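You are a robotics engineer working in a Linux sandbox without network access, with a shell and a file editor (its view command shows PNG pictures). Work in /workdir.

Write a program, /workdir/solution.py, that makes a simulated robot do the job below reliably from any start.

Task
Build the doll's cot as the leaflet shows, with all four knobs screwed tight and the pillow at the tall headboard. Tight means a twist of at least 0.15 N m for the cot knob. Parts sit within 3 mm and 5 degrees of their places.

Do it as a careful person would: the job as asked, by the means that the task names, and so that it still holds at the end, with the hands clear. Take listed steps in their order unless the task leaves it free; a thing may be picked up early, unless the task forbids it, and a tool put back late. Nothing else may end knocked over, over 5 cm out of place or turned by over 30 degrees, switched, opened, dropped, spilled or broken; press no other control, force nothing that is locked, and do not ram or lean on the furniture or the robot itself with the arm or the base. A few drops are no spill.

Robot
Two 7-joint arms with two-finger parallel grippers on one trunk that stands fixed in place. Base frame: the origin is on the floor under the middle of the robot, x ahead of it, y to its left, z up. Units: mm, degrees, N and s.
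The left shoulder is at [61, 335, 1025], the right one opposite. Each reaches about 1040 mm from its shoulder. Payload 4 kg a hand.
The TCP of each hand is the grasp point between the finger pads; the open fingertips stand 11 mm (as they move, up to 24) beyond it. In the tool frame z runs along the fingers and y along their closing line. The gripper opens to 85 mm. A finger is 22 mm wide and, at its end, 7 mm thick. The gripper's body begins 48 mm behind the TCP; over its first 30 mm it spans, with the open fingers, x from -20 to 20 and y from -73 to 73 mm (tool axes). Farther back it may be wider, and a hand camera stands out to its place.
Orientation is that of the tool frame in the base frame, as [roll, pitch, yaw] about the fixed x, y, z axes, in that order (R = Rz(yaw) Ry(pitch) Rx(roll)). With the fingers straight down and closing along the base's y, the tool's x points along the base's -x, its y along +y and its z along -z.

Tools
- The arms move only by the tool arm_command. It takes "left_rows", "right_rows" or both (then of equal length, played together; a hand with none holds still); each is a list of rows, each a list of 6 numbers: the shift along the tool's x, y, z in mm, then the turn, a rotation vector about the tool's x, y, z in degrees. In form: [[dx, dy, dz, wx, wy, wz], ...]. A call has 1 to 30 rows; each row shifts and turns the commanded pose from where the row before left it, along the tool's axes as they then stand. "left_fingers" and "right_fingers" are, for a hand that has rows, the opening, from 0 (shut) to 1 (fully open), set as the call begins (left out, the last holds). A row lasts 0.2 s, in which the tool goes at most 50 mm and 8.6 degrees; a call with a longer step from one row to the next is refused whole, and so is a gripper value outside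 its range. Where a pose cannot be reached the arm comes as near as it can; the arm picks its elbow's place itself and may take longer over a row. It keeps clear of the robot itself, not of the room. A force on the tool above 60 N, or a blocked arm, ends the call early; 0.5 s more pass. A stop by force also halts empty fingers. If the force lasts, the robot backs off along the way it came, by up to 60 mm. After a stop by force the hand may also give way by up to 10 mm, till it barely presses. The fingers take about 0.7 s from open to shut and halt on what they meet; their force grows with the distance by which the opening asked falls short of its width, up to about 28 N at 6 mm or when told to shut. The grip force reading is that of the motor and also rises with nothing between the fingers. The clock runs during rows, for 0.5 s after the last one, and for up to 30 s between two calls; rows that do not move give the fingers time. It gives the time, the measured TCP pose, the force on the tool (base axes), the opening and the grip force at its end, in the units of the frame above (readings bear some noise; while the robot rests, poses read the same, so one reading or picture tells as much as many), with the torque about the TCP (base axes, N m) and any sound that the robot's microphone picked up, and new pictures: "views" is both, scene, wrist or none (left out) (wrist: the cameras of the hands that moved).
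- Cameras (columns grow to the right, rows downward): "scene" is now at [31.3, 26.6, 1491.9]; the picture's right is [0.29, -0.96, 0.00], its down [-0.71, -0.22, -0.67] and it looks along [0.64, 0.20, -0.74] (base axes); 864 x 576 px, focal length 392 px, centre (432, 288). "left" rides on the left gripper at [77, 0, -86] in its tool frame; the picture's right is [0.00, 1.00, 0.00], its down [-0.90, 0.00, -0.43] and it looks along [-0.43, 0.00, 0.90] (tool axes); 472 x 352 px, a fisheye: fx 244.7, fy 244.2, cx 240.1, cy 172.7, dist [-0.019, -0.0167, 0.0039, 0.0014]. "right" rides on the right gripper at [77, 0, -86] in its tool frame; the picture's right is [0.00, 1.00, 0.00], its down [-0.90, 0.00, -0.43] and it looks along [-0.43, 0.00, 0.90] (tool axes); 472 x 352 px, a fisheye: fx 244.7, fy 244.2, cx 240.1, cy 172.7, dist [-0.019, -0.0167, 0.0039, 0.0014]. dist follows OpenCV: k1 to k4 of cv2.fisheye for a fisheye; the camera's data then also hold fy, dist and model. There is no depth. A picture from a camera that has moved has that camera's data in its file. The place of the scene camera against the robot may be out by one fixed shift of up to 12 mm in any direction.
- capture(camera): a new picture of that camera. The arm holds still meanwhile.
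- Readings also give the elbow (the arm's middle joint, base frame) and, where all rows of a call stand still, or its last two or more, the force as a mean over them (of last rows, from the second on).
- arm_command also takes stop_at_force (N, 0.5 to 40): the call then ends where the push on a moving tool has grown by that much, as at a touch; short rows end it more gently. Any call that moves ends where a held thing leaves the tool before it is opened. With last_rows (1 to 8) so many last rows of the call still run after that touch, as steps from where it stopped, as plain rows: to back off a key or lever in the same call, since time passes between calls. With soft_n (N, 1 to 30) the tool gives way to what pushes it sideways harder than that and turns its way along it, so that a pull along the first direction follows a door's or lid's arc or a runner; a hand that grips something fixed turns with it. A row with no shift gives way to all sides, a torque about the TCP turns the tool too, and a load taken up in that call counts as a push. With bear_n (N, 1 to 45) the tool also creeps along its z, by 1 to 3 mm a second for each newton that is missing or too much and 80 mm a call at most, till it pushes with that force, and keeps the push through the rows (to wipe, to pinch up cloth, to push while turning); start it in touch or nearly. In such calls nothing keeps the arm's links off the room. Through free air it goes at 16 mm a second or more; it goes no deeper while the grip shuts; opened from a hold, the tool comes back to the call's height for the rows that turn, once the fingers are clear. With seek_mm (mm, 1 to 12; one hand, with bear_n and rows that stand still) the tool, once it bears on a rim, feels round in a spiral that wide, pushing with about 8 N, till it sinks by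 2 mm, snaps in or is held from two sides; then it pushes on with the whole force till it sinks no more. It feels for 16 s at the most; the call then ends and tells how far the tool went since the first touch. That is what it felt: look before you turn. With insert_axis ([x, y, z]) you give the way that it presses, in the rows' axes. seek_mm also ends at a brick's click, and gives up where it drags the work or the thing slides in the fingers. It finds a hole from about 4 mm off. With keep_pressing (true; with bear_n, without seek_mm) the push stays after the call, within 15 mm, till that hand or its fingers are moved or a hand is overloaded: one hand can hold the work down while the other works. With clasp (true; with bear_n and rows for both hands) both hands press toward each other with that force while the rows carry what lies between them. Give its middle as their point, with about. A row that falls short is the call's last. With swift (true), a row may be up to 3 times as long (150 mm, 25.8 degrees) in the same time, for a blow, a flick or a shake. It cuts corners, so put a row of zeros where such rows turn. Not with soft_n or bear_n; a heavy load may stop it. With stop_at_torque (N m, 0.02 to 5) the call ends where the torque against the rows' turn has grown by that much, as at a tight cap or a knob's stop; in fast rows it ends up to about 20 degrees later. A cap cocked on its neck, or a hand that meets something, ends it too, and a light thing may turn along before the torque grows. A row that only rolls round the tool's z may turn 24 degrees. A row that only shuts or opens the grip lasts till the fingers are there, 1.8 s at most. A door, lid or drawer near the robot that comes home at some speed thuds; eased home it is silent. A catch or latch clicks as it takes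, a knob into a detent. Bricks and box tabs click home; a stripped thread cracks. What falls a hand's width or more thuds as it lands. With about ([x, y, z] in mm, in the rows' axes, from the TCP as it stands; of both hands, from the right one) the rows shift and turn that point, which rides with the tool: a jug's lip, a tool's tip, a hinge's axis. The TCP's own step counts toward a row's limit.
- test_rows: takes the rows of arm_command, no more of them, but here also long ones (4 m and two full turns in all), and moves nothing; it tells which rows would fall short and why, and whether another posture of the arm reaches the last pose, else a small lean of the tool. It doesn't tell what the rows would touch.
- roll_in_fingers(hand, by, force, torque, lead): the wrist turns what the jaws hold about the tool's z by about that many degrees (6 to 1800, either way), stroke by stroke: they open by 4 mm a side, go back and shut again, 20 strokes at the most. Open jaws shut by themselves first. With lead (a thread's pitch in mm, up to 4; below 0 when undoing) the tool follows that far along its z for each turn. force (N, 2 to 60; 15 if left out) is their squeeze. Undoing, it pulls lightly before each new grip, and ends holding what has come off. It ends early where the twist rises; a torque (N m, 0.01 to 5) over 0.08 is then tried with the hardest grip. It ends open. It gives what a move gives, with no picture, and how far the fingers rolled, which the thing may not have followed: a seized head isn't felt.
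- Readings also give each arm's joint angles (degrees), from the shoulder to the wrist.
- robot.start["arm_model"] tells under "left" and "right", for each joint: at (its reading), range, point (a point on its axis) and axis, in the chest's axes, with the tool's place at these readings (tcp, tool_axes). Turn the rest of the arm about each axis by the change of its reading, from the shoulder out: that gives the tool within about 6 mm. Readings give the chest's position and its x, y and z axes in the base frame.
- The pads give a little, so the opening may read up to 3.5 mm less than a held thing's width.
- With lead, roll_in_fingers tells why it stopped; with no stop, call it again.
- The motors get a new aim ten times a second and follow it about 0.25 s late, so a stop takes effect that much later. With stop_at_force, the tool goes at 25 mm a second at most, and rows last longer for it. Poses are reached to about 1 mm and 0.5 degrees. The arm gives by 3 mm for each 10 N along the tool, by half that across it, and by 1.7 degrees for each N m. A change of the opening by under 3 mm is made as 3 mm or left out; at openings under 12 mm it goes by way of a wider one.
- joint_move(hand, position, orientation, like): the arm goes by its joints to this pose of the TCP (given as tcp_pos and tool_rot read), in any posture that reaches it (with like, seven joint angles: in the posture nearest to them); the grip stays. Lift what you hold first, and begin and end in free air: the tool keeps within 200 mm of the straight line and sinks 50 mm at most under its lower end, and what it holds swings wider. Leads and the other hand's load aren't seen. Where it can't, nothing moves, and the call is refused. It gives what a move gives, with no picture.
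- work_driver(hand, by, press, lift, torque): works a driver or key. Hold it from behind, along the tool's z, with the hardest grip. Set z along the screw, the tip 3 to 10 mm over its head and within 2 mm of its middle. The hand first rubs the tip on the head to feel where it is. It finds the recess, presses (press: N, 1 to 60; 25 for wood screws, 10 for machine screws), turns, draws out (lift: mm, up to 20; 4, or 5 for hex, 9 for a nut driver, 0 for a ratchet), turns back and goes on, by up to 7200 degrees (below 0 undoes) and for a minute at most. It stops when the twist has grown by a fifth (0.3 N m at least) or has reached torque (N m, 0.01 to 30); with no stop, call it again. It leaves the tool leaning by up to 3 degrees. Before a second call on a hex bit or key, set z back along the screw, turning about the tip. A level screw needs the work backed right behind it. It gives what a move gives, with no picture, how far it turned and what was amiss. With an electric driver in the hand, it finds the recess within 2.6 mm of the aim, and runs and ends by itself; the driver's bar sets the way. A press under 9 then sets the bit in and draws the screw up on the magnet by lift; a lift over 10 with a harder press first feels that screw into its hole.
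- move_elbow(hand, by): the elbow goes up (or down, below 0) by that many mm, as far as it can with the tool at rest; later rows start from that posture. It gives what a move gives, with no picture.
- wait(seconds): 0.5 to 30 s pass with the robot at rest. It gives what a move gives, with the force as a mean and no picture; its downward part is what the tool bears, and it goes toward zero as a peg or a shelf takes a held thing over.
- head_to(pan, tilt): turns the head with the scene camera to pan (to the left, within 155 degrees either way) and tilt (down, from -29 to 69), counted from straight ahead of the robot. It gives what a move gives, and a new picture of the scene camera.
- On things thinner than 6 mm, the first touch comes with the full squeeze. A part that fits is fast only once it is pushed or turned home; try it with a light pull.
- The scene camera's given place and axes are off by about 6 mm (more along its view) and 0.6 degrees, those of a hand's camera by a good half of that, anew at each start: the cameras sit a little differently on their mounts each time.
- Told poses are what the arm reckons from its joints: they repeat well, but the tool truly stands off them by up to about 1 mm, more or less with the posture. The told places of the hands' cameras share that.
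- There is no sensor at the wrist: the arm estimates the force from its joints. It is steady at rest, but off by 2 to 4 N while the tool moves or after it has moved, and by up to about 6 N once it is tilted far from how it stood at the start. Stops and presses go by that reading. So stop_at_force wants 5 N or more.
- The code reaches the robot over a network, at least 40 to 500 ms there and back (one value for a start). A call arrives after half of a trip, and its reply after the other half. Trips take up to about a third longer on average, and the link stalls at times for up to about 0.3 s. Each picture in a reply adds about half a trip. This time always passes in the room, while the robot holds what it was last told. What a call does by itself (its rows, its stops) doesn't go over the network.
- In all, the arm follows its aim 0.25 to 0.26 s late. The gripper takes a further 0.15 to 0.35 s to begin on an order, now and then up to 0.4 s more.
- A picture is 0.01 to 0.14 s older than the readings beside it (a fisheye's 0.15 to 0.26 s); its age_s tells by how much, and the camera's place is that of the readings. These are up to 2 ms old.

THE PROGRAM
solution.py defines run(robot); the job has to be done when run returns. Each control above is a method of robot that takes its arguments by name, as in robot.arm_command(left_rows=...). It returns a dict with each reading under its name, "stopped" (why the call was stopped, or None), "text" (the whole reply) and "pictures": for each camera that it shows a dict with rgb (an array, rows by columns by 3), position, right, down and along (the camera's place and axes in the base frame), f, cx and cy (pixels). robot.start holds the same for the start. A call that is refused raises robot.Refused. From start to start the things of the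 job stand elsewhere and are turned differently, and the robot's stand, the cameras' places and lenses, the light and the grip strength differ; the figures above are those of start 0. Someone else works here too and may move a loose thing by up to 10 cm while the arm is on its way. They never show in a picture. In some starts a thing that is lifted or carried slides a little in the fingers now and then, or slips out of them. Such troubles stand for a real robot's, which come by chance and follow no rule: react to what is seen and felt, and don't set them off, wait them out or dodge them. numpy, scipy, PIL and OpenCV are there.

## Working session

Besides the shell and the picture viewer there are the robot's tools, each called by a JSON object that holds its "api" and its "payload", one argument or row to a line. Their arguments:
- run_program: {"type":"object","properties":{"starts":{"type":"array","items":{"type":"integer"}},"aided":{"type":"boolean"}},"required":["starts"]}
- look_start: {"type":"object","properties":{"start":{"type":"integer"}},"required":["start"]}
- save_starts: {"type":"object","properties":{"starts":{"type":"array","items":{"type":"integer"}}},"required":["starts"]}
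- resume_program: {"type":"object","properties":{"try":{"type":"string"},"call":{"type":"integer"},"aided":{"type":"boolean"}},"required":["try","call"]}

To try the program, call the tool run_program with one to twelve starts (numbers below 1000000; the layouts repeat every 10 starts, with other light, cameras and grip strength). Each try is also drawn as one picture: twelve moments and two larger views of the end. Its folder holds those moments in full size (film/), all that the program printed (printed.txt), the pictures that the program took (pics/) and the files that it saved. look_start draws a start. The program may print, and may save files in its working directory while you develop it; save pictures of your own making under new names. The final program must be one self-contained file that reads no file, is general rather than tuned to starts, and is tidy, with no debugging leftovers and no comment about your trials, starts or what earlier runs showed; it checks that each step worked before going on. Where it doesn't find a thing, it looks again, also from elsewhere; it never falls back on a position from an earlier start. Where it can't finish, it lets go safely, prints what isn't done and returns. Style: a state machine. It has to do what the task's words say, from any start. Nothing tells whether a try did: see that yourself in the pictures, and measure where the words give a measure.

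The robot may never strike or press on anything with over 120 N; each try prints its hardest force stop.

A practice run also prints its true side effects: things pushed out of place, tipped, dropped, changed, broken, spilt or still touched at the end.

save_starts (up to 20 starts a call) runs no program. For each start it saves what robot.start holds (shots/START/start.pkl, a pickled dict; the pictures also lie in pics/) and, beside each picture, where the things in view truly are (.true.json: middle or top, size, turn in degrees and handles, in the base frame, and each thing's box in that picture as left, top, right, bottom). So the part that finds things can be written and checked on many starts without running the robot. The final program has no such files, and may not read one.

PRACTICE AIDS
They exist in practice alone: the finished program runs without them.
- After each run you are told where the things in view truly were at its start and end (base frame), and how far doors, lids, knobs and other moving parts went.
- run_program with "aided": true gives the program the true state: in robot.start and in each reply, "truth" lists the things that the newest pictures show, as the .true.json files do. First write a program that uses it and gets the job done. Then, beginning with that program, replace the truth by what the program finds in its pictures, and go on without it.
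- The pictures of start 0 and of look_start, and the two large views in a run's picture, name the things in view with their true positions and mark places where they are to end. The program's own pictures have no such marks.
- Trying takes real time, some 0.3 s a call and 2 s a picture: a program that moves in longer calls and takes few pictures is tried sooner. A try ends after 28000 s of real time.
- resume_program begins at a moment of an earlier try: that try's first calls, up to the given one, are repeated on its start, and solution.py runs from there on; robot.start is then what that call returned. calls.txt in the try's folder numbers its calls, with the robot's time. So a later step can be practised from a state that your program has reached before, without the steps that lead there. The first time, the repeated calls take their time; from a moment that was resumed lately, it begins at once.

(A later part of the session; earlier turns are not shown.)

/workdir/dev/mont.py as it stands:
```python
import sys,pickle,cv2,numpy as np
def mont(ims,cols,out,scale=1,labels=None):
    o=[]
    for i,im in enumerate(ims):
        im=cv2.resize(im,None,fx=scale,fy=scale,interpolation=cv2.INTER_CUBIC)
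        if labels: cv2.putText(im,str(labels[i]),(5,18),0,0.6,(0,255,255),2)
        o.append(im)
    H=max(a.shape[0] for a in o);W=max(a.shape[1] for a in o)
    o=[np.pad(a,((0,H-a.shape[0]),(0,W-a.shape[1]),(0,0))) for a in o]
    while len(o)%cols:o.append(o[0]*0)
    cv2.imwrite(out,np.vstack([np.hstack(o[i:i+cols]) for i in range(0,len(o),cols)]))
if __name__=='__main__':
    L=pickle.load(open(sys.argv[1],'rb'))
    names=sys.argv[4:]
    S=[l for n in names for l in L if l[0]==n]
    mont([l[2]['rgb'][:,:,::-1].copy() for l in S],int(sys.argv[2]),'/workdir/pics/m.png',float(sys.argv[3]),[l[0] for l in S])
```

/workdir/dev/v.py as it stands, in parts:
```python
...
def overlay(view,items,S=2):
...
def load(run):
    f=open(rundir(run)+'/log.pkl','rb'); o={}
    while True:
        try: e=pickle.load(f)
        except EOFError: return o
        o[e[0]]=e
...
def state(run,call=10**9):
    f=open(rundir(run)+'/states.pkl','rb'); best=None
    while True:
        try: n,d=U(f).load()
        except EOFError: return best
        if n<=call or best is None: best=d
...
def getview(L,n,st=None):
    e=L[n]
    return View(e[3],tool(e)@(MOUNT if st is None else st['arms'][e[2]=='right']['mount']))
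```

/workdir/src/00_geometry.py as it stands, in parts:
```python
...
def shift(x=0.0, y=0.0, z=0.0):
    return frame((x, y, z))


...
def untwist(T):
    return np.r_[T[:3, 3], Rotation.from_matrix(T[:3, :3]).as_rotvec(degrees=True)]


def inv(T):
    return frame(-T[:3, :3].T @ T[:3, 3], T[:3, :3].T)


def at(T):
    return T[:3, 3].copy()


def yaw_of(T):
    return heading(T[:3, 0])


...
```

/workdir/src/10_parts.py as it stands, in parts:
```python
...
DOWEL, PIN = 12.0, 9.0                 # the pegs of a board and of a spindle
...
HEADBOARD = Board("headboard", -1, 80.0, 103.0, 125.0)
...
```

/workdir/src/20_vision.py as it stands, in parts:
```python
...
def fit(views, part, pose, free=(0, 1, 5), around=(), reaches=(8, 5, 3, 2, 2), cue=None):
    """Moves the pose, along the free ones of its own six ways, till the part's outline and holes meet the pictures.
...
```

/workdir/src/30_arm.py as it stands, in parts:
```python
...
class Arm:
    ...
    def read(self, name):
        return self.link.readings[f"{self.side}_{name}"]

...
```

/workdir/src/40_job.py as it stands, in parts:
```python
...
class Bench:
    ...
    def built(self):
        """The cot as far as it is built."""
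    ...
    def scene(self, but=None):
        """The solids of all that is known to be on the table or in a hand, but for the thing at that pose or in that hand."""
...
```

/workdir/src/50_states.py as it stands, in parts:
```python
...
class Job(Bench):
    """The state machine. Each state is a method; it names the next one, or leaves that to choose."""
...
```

```bash
cd /workdir && cat dev/tr.sh; cat dev/m.py; grep -n "==\|TROUBLE\|high\|slid\|in hand\|press" runs/036_start45/trace.txt | cut -c1-200 | head -70
```

```text
#!/bin/bash
# tr.sh RUN from to : compact trace
awk -v a=$2 -v b=$3 '/^[0-9]+ /{n=$1} n>=a&&n<=b' $(ls -d /workdir/runs/$1 2>/dev/null || ls -d /workdir/runs/$1* | head -1)/trace.txt | sed -E 's/ arm_c / /; s/<step<dev_step//; s/<dev_step//; s/<step//; s/ r \[[^]]*\] F/ F/; s/ M \[[^]]*\]//; s/spin\((580|620),[0-9]+,798\)@[-0-9.]+\/0 ?//g; s/(left|right)_//g' | cut -c1-${4:-250}
exec(open('/workdir/dev/v.py').read())
L=load(sys.argv[1]); ns=[]
for a in sys.argv[4:]:
    if '-' in a: lo,hi=map(int,a.split('-')); ns+=[n for n in L if lo<=n<=hi]
    else: ns.append(int(a))
mont([L[n][3]['rgb'][:,:,::-1].copy() for n in ns],int(sys.argv[2]),'/workdir/pics/m.png',float(sys.argv[3]),[f"{n} {'<'.join(L[n][1].split('<')[1:3])}" for n in ns])
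1:  ## == survey
96:  ## == clear_way
111:37 93.2 l arm_c slide<feel<take<ferry<clear_way<step<dev_step {'stop_at_force': 9} p [653.1, 305.9, 766.7] r [180.0, -0.4, -91.5] F [0.0, 1.3, 0.5] M [-0.08, 0.14, 0.09] op 34.1 0.1 j [-6, 56, -16
116:  ## == park
119:44 109.1 l arm_c slide<feel<put_down<park<step<dev_step {'stop_at_force': 7} p [538.5, 741.9, 768.3] r [180.0, 0.3, 89.9] F [-0.6, -0.2, 3.1] M [0.07, -0.1, 0.01] op 16.0 36.5 j [-32, 60, 21, 62, 
122:  ## == clear_way
133:54 127.7 l arm_c slide<feel<take<ferry<clear_way<step<dev_step {'stop_at_force': 9} p [532.1, 295.0, 766.6] r [180.0, -0.2, -91.3] F [-0.2, 0.0, -0.9] M [-0.2, 0.1, 0.15] op 34.5 0.1 j [-6, 45, -1
136:  ## == park
139:59 141.5 l arm_c slide<feel<put_down<park<step<dev_step {'stop_at_force': 7} p [585.7, 744.4, 766.8] r [-180.0, -0.2, 89.7] F [-1.0, 0.4, -0.4] M [-0.23, 0.04, 0.16] op 16.0 36.3 j [-31, 66, 20, 4
142:  ## == clear_way
155:71 164.2 r arm_c slide<feel<take<ferry<clear_way<step<dev_step {'stop_at_force': 9} p [581.5, 130.8, 769.8] r [179.8, 0.2, 45.1] F [-0.1, 0.3, -0.1] M [-0.18, -0.03, 0.06] op 42.4 0.1 j [38, 71, -
158:  ## == park
160:75 172.3 r arm_c slide<feel<put_down<park<step<dev_step {'stop_at_force': 7} p [608.0, 54.2, 769.9] r [179.8, 0.0, 30.1] F [0.2, 0.7, 1.5] M [0.01, 0.19, 0.1] op 24.4 36.6 j [31, 66, -12, 48, 12, 
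163:  ## == fetch_board
173:85 187.2 r arm_c slide<feel<take<fetch_board<step<dev_step {'stop_at_force': 9} p [705.3, -118.5, 767.8] r [179.7, -25.1, 19.7] F [0.2, -0.7, 0.1] M [0.03, 0.02, 0.0] op 34.5 0.0 j [14, 53, -6, 84
177:  ## == hand_over
182:  ## footboard in hand [ 0.    0.47 -1.42 -0.3  -0.   -0.  ] 0.93
185:93 204.7 l arm_c slide<feel<hand_over<step<dev_step {'stop_at_force': 9} p [636.8, -10.2, 910.7] r [128.4, -11.4, 13.9] F [-1.4, -0.7, -0.3] M [-0.14, -0.31, -0.1] op 40.0 0.1 j [-4, 47, -28, 95, 
192:  ## footboard in hand [-0.26 -1.01  0.    0.   -0.   -0.46] 0.9
195:  ## == set_board
201:103 226.8 l arm_c slide<feel<plug<set_board<step<dev_step {'stop_at_force': 7} p [775.1, 348.7, 848.3] r [179.9, -18.7, 3.3] F [0.0, -3.9, 0.0] M [0.52, -0.19, 0.24] op 8.1 36.7 j [5, 53, 14, 64, 
202:  ## footboard slid -0.3
206:  ## footboard in hand [ 1.14 -0.    0.    0.   -0.    0.  ] 0.88
214:111 239.4 l arm_c slide<feel<plug<set_board<step<dev_step {'stop_at_force': 8} p [764.9, 347.9, 836.4] r [-179.9, -18.5, 2.9] F [-1.0, -2.1, -1.0] M [0.02, -0.29, 0.01] op 8.1 36.1 j [5, 52, 13, 6
215:  ## high [0.2 0.1 0.1] [-1.0, -2.1, -1.0]
218:  ## == press_board
219:114 243.3 l arm_c move<travel<hover<press_board<step<dev_step  p [745.6, 346.7, 935.7] r [-180.0, -18.1, 3.0] F [-1.4, -2.5, -1.7] M [0.29, -0.3, 0.19] op 30.0 0.1 j [6, 44, 14, 65, -12, 54, 6]  
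220:115 247.4 l arm_c move<travel<hover<press_board<step<dev_step {'left_fingers': 0.0} p [766.0, 347.8, 909.4] r [-169.8, 0.0, -87.0] F [0.3, -1.6, -0.6] M [0.37, 0.1, -0.12] op 0.0 30.0 j [-3, 55, -
221:116 249.2 l arm_c view<hover<press_board<step<dev_step {'views': 'wrist'} p [764.4, 348.5, 908.0] r [-169.8, 0.0, -87.0] F [-1.1, -1.1, 0.1] M [0.33, -0.12, -0.04] op 0.0 30.1 j [-3, 54, -5, 46, 5
224:117 250.5 l arm_c move<press_board<step<dev_step  p [766.1, 348.8, 896.2] r [-169.8, 0.0, -86.5] F [0.5, -0.2, -1.7] M [-0.03, -0.15, 0.04] op 0.0 29.3 j [-3, 55, -5, 47, 5, 68, 86]  
225:118 253.1 l arm_c slide<feel<press_board<step<dev_step {'stop_at_force': 8} p [765.4, 348.5, 881.1] r [-169.9, 0.0, -86.5] F [0.6, -1.7, -0.8] M [0.2, 0.08, 0.09] op 0.0 29.2 j [-3, 56, -5, 48, 5,
226:119 255.7 l arm_c slide<feel<press_board<step<dev_step {'stop_at_force': 22} p [765.5, 348.5, 881.0] r [-169.9, 0.0, -86.5] F [-0.3, -0.6, 0.7] M [0.11, 0.06, 0.09] op 0.0 29.8 j [-3, 56, -5, 48, 
227:  ## press 22 [ 0.29 -0.19 -0.99] [-0.3, -0.6, 0.7]
228:120 257.5 l arm_c move<press_board<step<dev_step  p [764.8, 348.9, 920.4] r [-170.2, 0.0, -87.0] F [-0.5, 0.1, 0.1] M [-0.09, -0.13, -0.08] op 0.0 29.4 j [-4, 54, -6, 44, 5, 72, 86]  
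229:  ## == bring_near
236:125 269.2 l arm_c slide<feel<bring_near<step<dev_step {'stop_at_force': 9} p [766.8, 348.7, 824.5] r [-180.0, -17.9, 3.3] F [-0.5, -2.7, -1.0] M [0.28, -0.28, 0.23] op 30.0 0.0 j [4, 54, 10, 66, -
260:  ## == press_board
261:132 284.4 l arm_c move<travel<hover<press_board<step<dev_step  p [611.1, 264.9, 1067.8] r [-179.8, 0.0, -0.4] F [0.2, -0.1, -0.2] M [-0.01, 0.24, 0.11] op 30.0 0.0 j [11, 35, 9, 54, -5, 92, -3]  
262:133 287.8 l arm_c move<travel<hover<press_board<step<dev_step {'left_fingers': 0.0} p [630.3, 389.2, 905.5] r [179.9, 0.1, 91.8] F [0.1, -2.5, -0.7] M [0.32, 0.14, -0.02] op 0.0 29.7 j [8, 44, 28,
263:134 288.8 l arm_c view<hover<press_board<step<dev_step {'views': 'wrist'} p [630.4, 389.3, 905.6] r [179.9, 0.0, 91.8] F [-0.3, -2.9, -0.8] M [0.44, 0.05, -0.04] op 0.0 29.3 j [8, 44, 28, 71, -20,
266:135 290.0 l arm_c move<press_board<step<dev_step  p [630.4, 388.1, 895.4] r [179.9, 0.0, 91.7] F [-0.5, -2.4, -1.4] M [0.24, 0.15, 0.2] op 0.0 29.5 j [8, 44, 28, 72, -21, 68, -71]  
267:136 292.6 l arm_c slide<feel<press_board<step<dev_step {'stop_at_force': 8} p [630.2, 388.2, 880.9] r [-180.0, 0.0, 91.8] F [-0.9, -0.5, -0.2] M [0.02, 0.11, 0.14] op 0.0 27.2 j [8, 45, 28, 73, -2
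268:137 294.9 l arm_c slide<feel<press_board<step<dev_step {'stop_at_force': 22} p [630.9, 388.3, 881.1] r [179.9, 0.2, 91.8] F [-0.9, -0.3, 0.7] M [-0.13, 0.0, 0.23] op 0.0 29.4 j [8, 45, 27, 73, -21
269:  ## press 22 [ 0.81 -0.04 -0.04] [-0.9, -0.3, 0.7]
270:138 295.9 l arm_c move<press_board<step<dev_step  p [629.2, 388.2, 919.7] r [-179.5, -0.1, 91.8] F [1.6, -1.4, -1.9] M [0.22, 0.44, 0.23] op 0.0 28.9 j [8, 43, 28, 70, -20, 72, -72]  
271:  ## == bring_near
278:143 306.7 l arm_c slide<feel<bring_near<step<dev_step {'stop_at_force': 9} p [627.9, 389.4, 824.7] r [179.9, -18.1, 1.8] F [-1.0, -2.4, 0.1] M [0.32, -0.15, 0.22] op 30.0 0.1 j [-6, 39, 2, 99, -8,
302:  ## == press_board
303:150 318.0 l arm_c move<travel<hover<press_board<step<dev_step  p [611.4, 265.0, 1067.0] r [179.9, 0.2, 0.1] F [-2.2, -2.2, -1.7] M [0.33, -0.1, 0.13] op 30.0 0.1 j [8, 35, 4, 54, -2, 92, -5]  
304:151 321.4 l arm_c move<travel<hover<press_board<step<dev_step {'left_fingers': 0.0} p [616.2, 388.8, 907.1] r [180.0, -0.1, 91.1] F [-2.1, -1.5, -0.1] M [0.3, -0.15, 0.05] op 0.0 29.7 j [6, 41, 24
305:152 322.4 l arm_c view<hover<press_board<step<dev_step {'views': 'wrist'} p [616.1, 388.6, 906.9] r [180.0, -0.1, 91.0] F [-2.7, -1.0, -0.4] M [0.2, -0.25, 0.08] op 0.0 29.3 j [6, 41, 24, 74, -16,
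308:153 323.6 l arm_c move<press_board<step<dev_step  p [615.6, 387.4, 894.7] r [180.0, -0.1, 91.5] F [0.5, -1.4, 0.4] M [0.21, 0.2, 0.09] op 0.0 29.7 j [7, 42, 23, 76, -17, 66, -73]  
309:154 326.3 l arm_c slide<feel<press_board<step<dev_step {'stop_at_force': 8} p [615.9, 387.5, 881.0] r [-179.9, -0.1, 91.5] F [0.2, -2.6, 0.4] M [0.33, 0.16, 0.04] op 0.0 26.8 j [6, 43, 23, 77, -17
310:155 328.3 l arm_c slide<feel<press_board<step<dev_step {'stop_at_force': 22} p [617.5, 388.2, 881.1] r [180.0, -0.1, 91.5] F [1.0, -2.7, 0.3] M [0.32, 0.25, -0.01] op 0.0 29.9 j [6, 43, 23, 76, -1
311:  ## press 22 [ 1.98  0.41 -0.04] [1.0, -2.7, 0.3]
312:156 329.5 l arm_c move<press_board<step<dev_step  p [613.9, 387.6, 920.8] r [179.9, -0.1, 91.5] F [-1.1, -0.5, -1.0] M [0.12, -0.1, 0.05] op 0.0 29.3 j [7, 40, 24, 74, -16, 69, -74]  
313:  ## == fetch_board
320:161 339.7 l arm_c slide<feel<take<fetch_board<step<dev_step {'stop_at_force': 9} p [738.3, 607.6, 768.1] r [179.9, -25.1, -21.4] F [-0.7, -2.2, -0.8] M [0.17, -0.34, 0.11] op 34.1 0.1 j [-36, 64, 
323:  ## == hand_over
328:  ## headboard in hand [ 0.    0.39 -1.24  0.16 -0.   -0.  ] 0.92
330:167 354.5 r arm_c slide<feel<hand_over<step<dev_step {'stop_at_force': 9} p [637.6, -38.6, 937.4] r [-129.6, -11.6, -13.5] F [-0.9, 0.5, 0.6] M [0.17, -0.28, -0.13] op 40.0 0.0 j [-4, 41, -19, 95,
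337:  ## headboard in hand [ 0.18  1.    0.   -0.   -0.   -0.45] 0.71
340:  ## == set_board
347:178 378.6 r arm_c slide<feel<plug<set_board<step<dev_step {'stop_at_force': 7} p [627.8, 144.3, 886.4] r [179.8, -17.8, 1.6] F [-0.6, 0.4, 0.6] M [-0.09, 0.07, 0.09] op 8.1 36.7 j [55, 60, 33, 43,
348:  ## headboard slid -0.3
355:  ## headboard in hand [ 1.09  0.   -0.08  0.    0.24  0.  ] 0.9
363:189 395.2 r arm_c slide<feel<plug<set_board<step<dev_step {'stop_at_force': 8} p [622.1, 143.9, 884.3] r [-179.9, -17.7, 0.6] F [-0.5, -0.5, 0.0] M [-0.14, -0.16, -0.02] op 8.1 37.1 j [56, 60, 33,
364:  ## high [ 1.4 -0.2  9.9] [-0.5, -0.5, 0.0]
371:194 403.2 r arm_c slide<feel<plug<set_board<step<dev_step {'stop_at_force': 7} p [627.4, 144.8, 887.7] r [-180.0, -17.9, 0.4] F [-1.4, 0.4, 1.0] M [0.04, -0.24, -0.08] op 8.1 36.4 j [55, 60, 32, 4
372:  ## headboard slid 1.3
```

```bash
cd /workdir && dev/tr.sh 036_start45 176 250 210 | grep -v "fit cot\|<travel\|move<settle" | sed -E 's/ j \[[^]]*\]//' | head -120
```

```text
178 378.6 r slide<feel<plug<set_board {'stop_at_force': 7} p [627.8, 144.3, 886.4] F [-0.6, 0.4, 0.6] op 8.1 36.7 stopped in row 13 (right hand): the force on the tool changed b
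  ## headboard slid -0.3
181 383.4 l view<hover<plug<set_board {'views': 'wrist'} p [627.9, 275.7, 856.2] F [-1.1, 1.0, 0.2] op 0.0 27.9  
     truth base(618,266,764)@-89.0/0 head(628,144,841)@-88.0/0 foot(615,388,820)@91.0/0 rail(585,743,747)@90.0/0 rail(538,741,747)@90.0/0 pill(585,-81,751)@114.0/0 knob(566,80,754)@-162.0/0 knob(543,4,754)@177.
     fit headboard s=0.90 at [628.35 143.6  784.94] yaw -178.22 d [ 1.09  0.   -0.08  0.    0.24  0.  ]
  ## headboard in hand [ 1.09  0.   -0.08  0.    0.24  0.  ] 0.9
182 385.1 l move<plug<set_board  p [627.4, 337.1, 936.5] F [-1.0, 0.1, -1.0] op 0.0 27.9  
183 386.5 r move<plug<set_board  p [620.8, 143.4, 888.3] F [-1.1, -0.3, -1.6] op 8.1 36.9  
189 395.2 r slide<feel<plug<set_board {'stop_at_force': 8} p [622.1, 143.9, 884.3] F [-0.5, -0.5, 0.0] op 8.1 37.1 stopped in row 10 (right hand): the force on the tool changed 
  ## high [ 1.4 -0.2  9.9] [-0.5, -0.5, 0.0]
190 396.5 r move<plug<set_board  p [620.4, 144.1, 899.1] F [-0.3, 0.4, -0.2] op 8.1 36.9  
192 398.5 r view<hover<plug<set_board {'views': 'wrist'} p [628.5, 144.1, 906.6] F [-0.5, 1.2, -1.2] op 8.1 36.5  
     truth base(617,266,764)@-89.0/0 head(628,144,861)@-89.0/2 foot(615,388,820)@91.0/0 rail(585,743,747)@90.0/0 rail(538,741,747)@90.0/0 pill(585,-81,751)@114.0/0 knob(566,80,754)@-162.0/0 knob(543,4,754)@177.
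194 403.2 r slide<feel<plug<set_board {'stop_at_force': 7} p [627.4, 144.8, 887.7] F [-1.4, 0.4, 1.0] op 8.1 36.4 stopped in row 13 (right hand): the force on the tool changed b
  ## headboard slid 1.3
196 406.5 l view<hover<plug<set_board {'views': 'wrist'} p [627.1, 275.1, 856.0] F [-0.2, -0.7, 0.4] op 0.0 28.2  
     truth base(617,266,764)@-89.0/0 head(627,144,842)@-90.0/1 foot(615,388,820)@91.0/0 rail(585,743,747)@90.0/0 rail(538,741,747)@90.0/0 pill(585,-81,751)@114.0/0 knob(566,80,754)@-162.0/0 knob(543,4,754)@177.
     fit headboard s=0.78 at [627.19 142.31 784.64] yaw -178.51 d [ 0.98  0.   -1.24  0.    0.88  0.  ]
  ## headboard in hand [ 0.98  0.   -1.24  0.    0.88  0.  ] 0.78
197 408.1 l move<plug<set_board  p [626.4, 337.3, 936.0] F [-2.7, 1.0, -1.7] op 0.0 28.5  
198 409.7 r move<plug<set_board  p [619.5, 145.2, 890.4] F [0.3, 0.6, -0.1] op 8.1 37.2  
204 419.1 r slide<feel<plug<set_board {'stop_at_force': 8} p [622.1, 144.9, 882.8] F [1.4, 0.7, 0.6] op 8.1 36.4 stopped in row 12 (right hand): the force on the tool changed by
  ## high [ 2.5 -0.5  7.1] [1.4, 0.7, 0.6]
205 420.3 r move<plug<set_board  p [619.4, 144.3, 897.9] F [-1.3, 0.7, -1.0] op 8.1 36.1  
207 422.3 r view<hover<plug<set_board {'views': 'wrist'} p [627.6, 145.8, 907.8] F [-1.0, 0.9, -0.6] op 8.1 36.7  
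     truth base(615,265,764)@-90.0/0 head(628,146,862)@-90.0/2 foot(615,388,820)@90.0/0 rail(585,743,747)@90.0/0 rail(538,741,747)@90.0/0 pill(585,-81,751)@114.0/0 knob(566,80,754)@-162.0/0 knob(543,4,754)@177.
209 427.2 r slide<feel<plug<set_board {'stop_at_force': 7} p [624.2, 145.2, 888.3] F [-1.2, 0.5, 0.8] op 8.1 36.7 stopped in row 13 (right hand): the force on the tool changed b
  ## headboard slid 0.6
211 430.4 l view<hover<plug<set_board {'views': 'wrist'} p [625.7, 275.8, 856.7] F [-0.8, -0.1, -0.6] op 0.0 28.2  
     truth base(615,265,764)@-90.0/0 head(624,145,843)@-91.0/2 foot(615,388,820)@90.0/0 rail(585,743,747)@90.0/0 rail(538,741,747)@90.0/0 pill(585,-81,751)@114.0/0 knob(566,80,754)@-162.0/0 knob(543,4,754)@177.
     fit headboard s=0.58 at [623.68 143.01 785.04] yaw -179.15 d [ 0.52  0.   -0.61  0.    0.89  0.  ]
  ## headboard in hand [ 0.52  0.   -0.61  0.    0.89  0.  ] 0.58
212 432.1 l move<plug<set_board  p [626.1, 335.0, 936.5] F [-1.2, 0.5, -0.2] op 0.0 28.3  
213 433.5 r move<plug<set_board  p [616.5, 147.8, 891.6] F [-1.7, 0.0, -0.3] op 8.1 36.5  
219 442.0 r slide<feel<plug<set_board {'stop_at_force': 8} p [616.5, 148.4, 888.4] F [-0.3, 0.7, 0.0] op 8.1 36.6 stopped in row 8 (right hand): the force on the tool changed by
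  ## high [-0.3  1.  12.1] [-0.3, 0.7, 0.0]
220 443.4 r move<plug<set_board  p [617.1, 147.9, 903.4] F [-0.5, 0.6, -2.4] op 8.1 36.9  
222 445.4 r view<hover<plug<set_board {'views': 'wrist'} p [624.2, 145.5, 907.6] F [-1.4, -0.4, -1.4] op 8.1 36.4  
     truth base(615,265,764)@-90.0/0 head(623,146,862)@-92.0/2 foot(615,388,820)@90.0/0 rail(585,743,747)@90.0/0 rail(538,741,747)@90.0/0 pill(585,-81,751)@114.0/0 knob(566,80,754)@-162.0/0 knob(543,4,754)@177.
225 451.4 r slide<feel<plug<set_board {'stop_at_force': 7} p [624.9, 145.7, 888.4] F [-1.2, -0.7, 0.5] op 8.1 36.7 stopped in row 13 (right hand): the force on the tool changed 
  ## headboard slid 0.1
227 454.6 l view<hover<plug<set_board {'views': 'wrist'} p [625.8, 274.6, 856.4] F [-2.7, 0.1, 1.1] op 0.0 27.7  
     truth base(615,265,764)@-90.0/0 head(625,146,843)@-92.0/2 foot(615,388,820)@90.0/0 rail(585,743,747)@90.0/0 rail(538,741,747)@90.0/0 pill(585,-81,751)@114.0/0 knob(566,80,754)@-162.0/0 knob(543,4,754)@177.
     fit headboard s=0.59 at [625.65 143.14 784.64] yaw 179.79 d [-0.84 -0.   -0.44 -0.   -0.19  0.  ]
  ## headboard in hand [-0.84 -0.   -0.44 -0.   -0.19  0.  ] 0.59
228 456.4 l move<plug<set_board  p [626.1, 336.3, 936.2] F [0.1, -1.8, -0.4] op 0.0 28.3  
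229 457.8 r move<plug<set_board  p [615.1, 144.3, 891.2] F [-0.5, -0.2, -0.8] op 8.1 36.4  
235 467.1 r slide<feel<plug<set_board {'stop_at_force': 8} p [617.2, 143.9, 883.2] F [-0.1, -0.6, -1.8] op 8.1 36.5 stopped in row 12 (right hand): the force on the tool changed
  ## high [ 1.2 -0.6  6.8] [-0.1, -0.6, -1.8]
236 468.4 r move<plug<set_board  p [616.7, 143.4, 898.5] F [-1.1, -0.6, -1.9] op 8.1 36.5  
238 470.4 r view<hover<plug<set_board {'views': 'wrist'} p [623.6, 146.6, 908.4] F [-1.1, 0.1, -1.6] op 8.1 36.5  
     truth base(614,265,764)@-91.0/0 head(623,147,863)@-92.0/3 foot(615,387,820)@89.0/0 rail(585,743,747)@90.0/0 rail(538,741,747)@90.0/0 pill(585,-81,751)@114.0/0 knob(566,80,754)@-162.0/0 knob(543,4,754)@177.
240 475.2 r slide<feel<plug<set_board {'stop_at_force': 7} p [622.0, 146.2, 888.8] F [-1.2, 0.2, 1.4] op 8.1 36.9 stopped in row 13 (right hand): the force on the tool changed b
  ## headboard slid 0.4
242 478.5 l view<hover<plug<set_board {'views': 'wrist'} p [625.0, 274.8, 855.8] F [-1.2, -1.6, -0.1] op 0.0 28.9  
     truth base(614,265,764)@-91.0/0 head(622,145,843)@-93.0/2 foot(615,387,820)@89.0/0 rail(585,743,747)@90.0/0 rail(538,741,747)@90.0/0 pill(585,-81,751)@114.0/0 knob(566,80,754)@-162.0/0 knob(543,4,754)@177.
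     fit headboard s=0.52 at [622.48 142.31 784.44] yaw 179.88 d [ 0.71  0.   -0.21 -0.    0.59 -0.  ]
  ## headboard in hand [ 0.71  0.   -0.21 -0.    0.59 -0.  ] 0.52
243 480.3 l move<plug<set_board  p [625.7, 335.4, 936.7] F [0.0, -0.3, -0.6] op 0.0 28.6  
244 481.7 r move<plug<set_board  p [612.7, 146.5, 891.2] F [-0.4, -0.3, -1.8] op 8.1 36.8  
250 491.0 r slide<feel<plug<set_board {'stop_at_force': 8} p [615.4, 145.6, 883.6] F [0.9, -0.8, 0.6] op 8.1 36.9 stopped in row 12 (right hand): the force on the tool changed b
  ## high [ 2.2 -0.6  6.8] [0.9, -0.8, 0.6]
```

```bash
cd /workdir && for d in runs/035_* runs/036_*; do echo -n "$(basename $d): "; awk '/== set_board/{f=1; printf " | "} /## == /&&!/set_board/{f=0} f&&/## high/{ match($0,/\[[^]]*\]/); printf "%s", substr($0,RSTART,RLENGTH)} f&&/in hand/{match($0,/\[[^]]*\]/); s=substr($0,RSTART+1,RLENGTH-2); split(s,a," "); printf " (%s %s %s)", a[1],a[3],a[5]}' $d/trace.txt | cut -c1-260; echo; done
```

```text
035_start30:  |  (-0.29 -0. 0.)[ 0.3  0.3 -0.2] |  (0.42 -0.82 -0.29)[ 0.1  0.3 -0.2]

035_start31:  |  (0.73 0. -0.)[ 0.1 -0.1 -0.4] |  (-0.1 -0.7 0.1)[0.2 0.3 0.4]

035_start32:  |  (-0.09 0. 0.)[-0.3 -0.2 -0. ] |  (0.6 0.45 0.15)[0.3 0.1 0.3]

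035_start33:  |  (-0.82 0. -0.)[ 0.2 -0.4  0.3] |  (0.36 -1.58 0.2)[-0.8 -0.   0.3]

035_start34:  |  (1.9 0. -0.)[ 0.9 -0.2  0.3] |  (0.56 0.23 -0.12)[0.1 0.4 0.1]

035_start35:  |  (0.64 0. 0.)[0.9 0.1 0.1] |  (0.22 0.1 0.69)[ 0.9  0.4 11.3] (0.3 -0.56 -0.64)[-0.3  0.5  0. ]

035_start36:  |  (-5.57 -0. -0.)[ 0.6  0.  12.2] (-0.16 -0. 0.)[ 0.7 -0.1 12.3] (-0.29 0. 0.)[ 0.5  0.3 12.5] (-0.78 0. -0.)[ 0.9  0.4 12.2] (-0.02 0. -0.)[-0.1 -0.6 12.6] (0.01 0. -0.)[ 1.  -0.4 12.7] |  (-3.84 -0. 0.)[ 0.7 -0.9 12.7] (1.04 0. -0.)[ 0.7  1.6 11.9] (13.01 

035_start37:  |  (0.99 0. 0.)[ 0.7  0.1 -0. ] |  (0.6 -0.78 0.06)[ 0.2 -0.2  9.6] (-0.29 0.03 -0.23)[ 0.4  0.  -0.1]

035_start38:  | 

035_start39:  |  (0.48 0. -0.)[-0.2 -0.2 -0. ] |  (-0.13 -0.39 0.1)[-0.   0.3  0.1]

036_start40:  |  (-1.16 0. -0.)[ 0.5 -0.4 -0.2]

036_start41:  |  (0.34 -0. 0.)[ 0.1 -0.1  0.3] |  (0.85 0.18 0.27)[-0.   0.2  0.1]

036_start42:  |  (1.24 -0. 0.)[ 0.1 -0.3 -0.1] |  (0.41 0.37 0.54)[ 0.4 -0.1 -0.1]

036_start43:  |  (0.28 0. -0.)[ 0.1  0.1 -0. ] |  (0.25 -0.15 0.2)[0.5 0.2 0.2]

036_start44:  |  (0.46 0. 0.)[0.3 0.2 0.1] |  (0.75 -0.22 0.21)[ 0.4 -0.1  0.1]

036_start45:  |  (1.14 0. -0.)[0.2 0.1 0.1] |  (1.09 -0.08 0.24)[ 1.4 -0.2  9.9] (0.98 -1.24 0.88)[ 2.5 -0.5  7.1] (0.52 -0.61 0.89)[-0.3  1.  12.1] (-0.84 -0.44 -0.19)[ 1.2 -0.6  6.8] (0.71 -0.21 0.59)[ 2.2 -0.6  6.8] (0.3 0.02 -0.48)[ 2.1 -0.   4.8]

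036_start46:  |  (0.92 0. 0.)[ 0.2  0.3 -0.4] |  (0.11 -0.35 -0.1)[-0.2  0.5  0.1]

036_start47:  |  (-0.1 -0. -0.)[ 0.5 -0.2  0.1]

036_start48:  |  (0.44 -0. 0.)[ 0.1  0.8 -0. ] |  (0.59 -1.32 -0.04)[-0.  -0.4  0.1]

036_start49:  |  (-0.17 -0. 0.)[-0.1  0.1 -0. ] |  (0.37 0.36 0.27)[0.3 0.1 0.2]

036_start55:  |  (0.7 0. -0.)[ 0.2 -0.3 -0.3] |  (-0.03 -0.36 -0.12)[0.5 0.  0.1]

036_start58:  |  (1.19 0. -0.)[0.4 0.1 0.1] |  (0.37 -0.35 -0.22)[-0.  -0.4  0.1]
```

```bash
cd /workdir && dev/tr.sh 036_start45 176 190 260 | grep -v "truth" | sed -E 's/ j \[[^]]*\]//'; grep -E "^18[3-9] " runs/036_start45/trace.txt | cut -c1-260
```

```text
176 374.0 r move<settle<plug<set_board  p [626.7, 144.0, 903.9] F [-0.4, 1.1, -1.6] op 8.1 37.2  
177 375.2 r move<settle<plug<set_board  p [627.4, 142.9, 905.0] F [-0.7, 1.0, -1.9] op 8.1 36.7  
178 378.6 r slide<feel<plug<set_board {'stop_at_force': 7} p [627.8, 144.3, 886.4] F [-0.6, 0.4, 0.6] op 8.1 36.7 stopped in row 13 (right hand): the force on the tool changed by as much as was asked; the commanded pose now lie
  ## headboard slid -0.3
179 379.6 l move<travel<hover<plug<set_board  p [440.2, 470.1, 1080.1] F [-0.9, -0.3, -2.5] op 36.0 0.0  
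180 382.4 l move<travel<hover<plug<set_board {'fingers': 0.0} p [627.9, 275.7, 856.3] F [-0.8, 1.0, 1.0] op 0.0 28.8  
181 383.4 l view<hover<plug<set_board {'views': 'wrist'} p [627.9, 275.7, 856.2] F [-1.1, 1.0, 0.2] op 0.0 27.9  
     fit cot s=0.98 at [618.74 266.03 772.64] yaw 91.35 d [ 0.57 -0.38  0.    0.    0.   -0.19]
     fit headboard s=0.90 at [628.35 143.6  784.94] yaw -178.22 d [ 1.09  0.   -0.08  0.    0.24  0.  ]
  ## headboard in hand [ 1.09  0.   -0.08  0.    0.24  0.  ] 0.9
182 385.1 l move<plug<set_board  p [627.4, 337.1, 936.5] F [-1.0, 0.1, -1.0] op 0.0 27.9  
183 386.5 r move<plug<set_board  p [620.8, 143.4, 888.3] F [-1.1, -0.3, -1.6] op 8.1 36.9  
184 387.7 r move<settle<plug<set_board  p [620.6, 144.3, 889.7] F [-1.2, -0.7, -1.2] op 8.1 36.8  
185 388.9 r move<settle<plug<set_board  p [620.8, 144.2, 889.4] F [-1.1, -0.2, -1.0] op 8.1 36.6  
186 390.1 r move<settle<plug<set_board  p [620.5, 144.5, 889.4] F [-1.1, 0.4, -1.1] op 8.1 36.9  
187 391.3 r move<settle<plug<set_board  p [621.0, 143.5, 888.8] F [-2.1, -0.6, -1.5] op 8.1 37.3  
188 392.5 r move<settle<plug<set_board  p [620.5, 144.5, 890.2] F [-1.6, -1.0, -1.4] op 8.1 36.7  
189 395.2 r slide<feel<plug<set_board {'stop_at_force': 8} p [622.1, 143.9, 884.3] F [-0.5, -0.5, 0.0] op 8.1 37.1 stopped in row 10 (right hand): the force on the tool changed by as much as was asked; the commanded pose now li
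  ## high [ 1.4 -0.2  9.9] [-0.5, -0.5, 0.0]
190 396.5 r move<plug<set_board  p [620.4, 144.1, 899.1] F [-0.3, 0.4, -0.2] op 8.1 36.9  
183 386.5 r arm_c move<plug<set_board<step<dev_step  p [620.8, 143.4, 888.3] r [-179.9, -17.3, 1.1] F [-1.1, -0.3, -1.6] M [0.15, -0.14, 0.05] op 8.1 36.9 j [56, 60, 33, 45, -18, 67, -34]  
184 387.7 r arm_c move<settle<plug<set_board<step<dev_step  p [620.6, 144.3, 889.7] r [-179.7, -17.8, 1.1] F [-1.2, -0.7, -1.2] M [0.18, -0.13, 0.04] op 8.1 36.8 j [56, 59, 33, 45, -18, 66, -35]  
185 388.9 r arm_c move<settle<plug<set_board<step<dev_step  p [620.8, 144.2, 889.4] r [179.6, -17.4, 1.3] F [-1.1, -0.2, -1.0] M [0.05, -0.13, -0.03] op 8.1 36.6 j [56, 60, 33, 44, -18, 67, -35]  
186 390.1 r arm_c move<settle<plug<set_board<step<dev_step  p [620.5, 144.5, 889.4] r [-179.7, -17.8, 1.1] F [-1.1, 0.4, -1.1] M [0.02, -0.19, 0.02] op 8.1 36.9 j [56, 59, 33, 45, -18, 66, -35]  
187 391.3 r arm_c move<settle<plug<set_board<step<dev_step  p [621.0, 143.5, 888.8] r [180.0, -17.5, 0.9] F [-2.1, -0.6, -1.5] M [0.12, -0.29, 0.12] op 8.1 37.3 j [56, 60, 33, 45, -18, 67, -35]  
188 392.5 r arm_c move<settle<plug<set_board<step<dev_step  p [620.5, 144.5, 890.2] r [180.0, -17.6, 0.9] F [-1.6, -1.0, -1.4] M [0.17, -0.24, 0.11] op 8.1 36.7 j [56, 60, 33, 44, -18, 67, -35]  
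189 395.2 r arm_c slide<feel<plug<set_board<step<dev_step {'stop_at_force': 8} p [622.1, 143.9, 884.3] r [-179.9, -17.7, 0.6] F [-0.5, -0.5, 0.0] M [-0.14, -0.16, -0.02] op 8.1 37.1 j [56, 60, 33, 45, -18, 66, -35] stopped in row 10 (right hand): the force on 
```

```bash
cd /workdir && cat > dev/t45.py <<'E'
exec(open('/workdir/dev/v.py').read())
import re
ims=[]
for run,calls in (('036_start45',(181,196,211,227,242)),):
    L=load(run); st=state(run,175)
    job=Job.__new__(Job); job.__dict__.update({k:v for k,v in st.items() if k!='arms'})
    class A: pass
    job.left,job.right=A(),A()
    job.left.__dict__.update(st['arms'][0]); job.right.__dict__.update(st['arms'][1])
    held=job.right.held
    job.right.load=None
    for n in calls:
        v=getview(L,n,st)
        cot,s=fit([v],job.built(),job.cot,around=job.scene(but=job.cot)); job.cot=cot
        tr=[t for t in L[n][5] if 'head' in t['name']][0]
        print(n,'cot',at(cot),round(yaw_of(cot),2),{k:tr[k] for k in tr if k in('centre','yaw','tilt','turn')})
        P=cot@shift(0,-8,DOWEL)@HEADBOARD.seat
        P=shift(*(np.r_[tr['centre'][:2],0]-np.r_[at(P)[:2],0]))@P
        for free in ((0,2,4),(0,2,4,5),(0,1,2,4,5),range(6)):
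            T,s=fit([v],HEADBOARD,P,free,job.scene())
            print('   ',list(free),round(s,2),untwist(inv(cot@shift(0,-8,DOWEL)@HEADBOARD.seat)@T))
        ims.append(overlay(v,[(HEADBOARD,T)],2))
mont(ims[:2]+ims[3:5],2,'/workdir/pics/m.png',0.8)
E
python dev/t45.py
```

```text
181 cot [618.76 266.02 772.64] 91.36 {'centre': [628.0, 144.0, 841.0], 'yaw': -88.0, 'tilt': 0}
    [0, 2, 4] 0.88 [ 1.3   0.   -0.81  0.    0.39  0.  ]
    [0, 2, 4, 5] 0.9 [ 1.58  0.   -0.83  0.    0.04  0.4 ]
    [0, 1, 2, 4, 5] 0.82 [ 1.59 -1.03 -1.86 -0.    0.04  0.31]
    [0, 1, 2, 3, 4, 5] 0.87 [ 1.56 -0.64 -1.73  0.87  0.01  0.32]
196 cot [617.78 266.01 772.64] 90.85 {'centre': [627.0, 144.0, 842.0], 'yaw': -90.0, 'tilt': 1}
    [0, 2, 4] 0.82 [ 0.62  0.   -1.78  0.    0.33  0.  ]
    [0, 2, 4, 5] 0.85 [ 1.15 -0.   -1.83 -0.   -0.6   0.91]
    [0, 1, 2, 4, 5] 0.87 [ 1.15  0.4  -1.38 -0.   -0.69  0.95]
    [0, 1, 2, 3, 4, 5] 0.86 [ 1.13  0.04 -1.88  0.31 -0.63  0.91]
211 cot [616.28 266.01 772.64] 89.96 {'centre': [624.0, 145.0, 843.0], 'yaw': -91.0, 'tilt': 2}
    [0, 2, 4] 0.54 [ 0.49  0.   -1.35  0.    0.82  0.  ]
    [0, 2, 4, 5] 0.82 [ 2.    0.01 -1.38  0.   -1.61  2.12]
    [0, 1, 2, 4, 5] 0.89 [ 2.04  1.97  0.7   0.   -1.71  2.28]
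    [0, 1, 2, 3, 4, 5] 0.89 [ 1.99  1.76  0.26  0.53 -1.52  2.24]
227 cot [616.22 265.59 772.64] 90.02 {'centre': [625.0, 146.0, 843.0], 'yaw': -92.0, 'tilt': 2}
    [0, 2, 4] 0.6 [-1.05  0.   -0.43  0.   -0.39  0.  ]
    [0, 2, 4, 5] 0.84 [ 0.8   0.02 -0.43  0.   -2.49  1.81]
    [0, 1, 2, 4, 5] 0.87 [ 0.87  1.34  0.95  0.   -2.52  1.94]
    [0, 1, 2, 3, 4, 5] 0.87 [ 0.85  1.32  0.81  0.35 -2.44  1.92]
242 cot [615.34 265.64 772.64] 89.46 {'centre': [622.0, 145.0, 843.0], 'yaw': -93.0, 'tilt': 2}
    [0, 2, 4] 0.56 [-0.1   0.   -1.    0.   -0.11  0.  ]
    [0, 2, 4, 5] 0.83 [ 1.45  0.01 -0.93 -0.01 -2.4   1.89]
    [0, 1, 2, 4, 5] 0.85 [ 1.49  1.87  0.97  0.   -2.33  2.07]
    [0, 1, 2, 3, 4, 5] 0.85 [ 1.46  1.84  0.83  0.26 -2.24  2.04]
```

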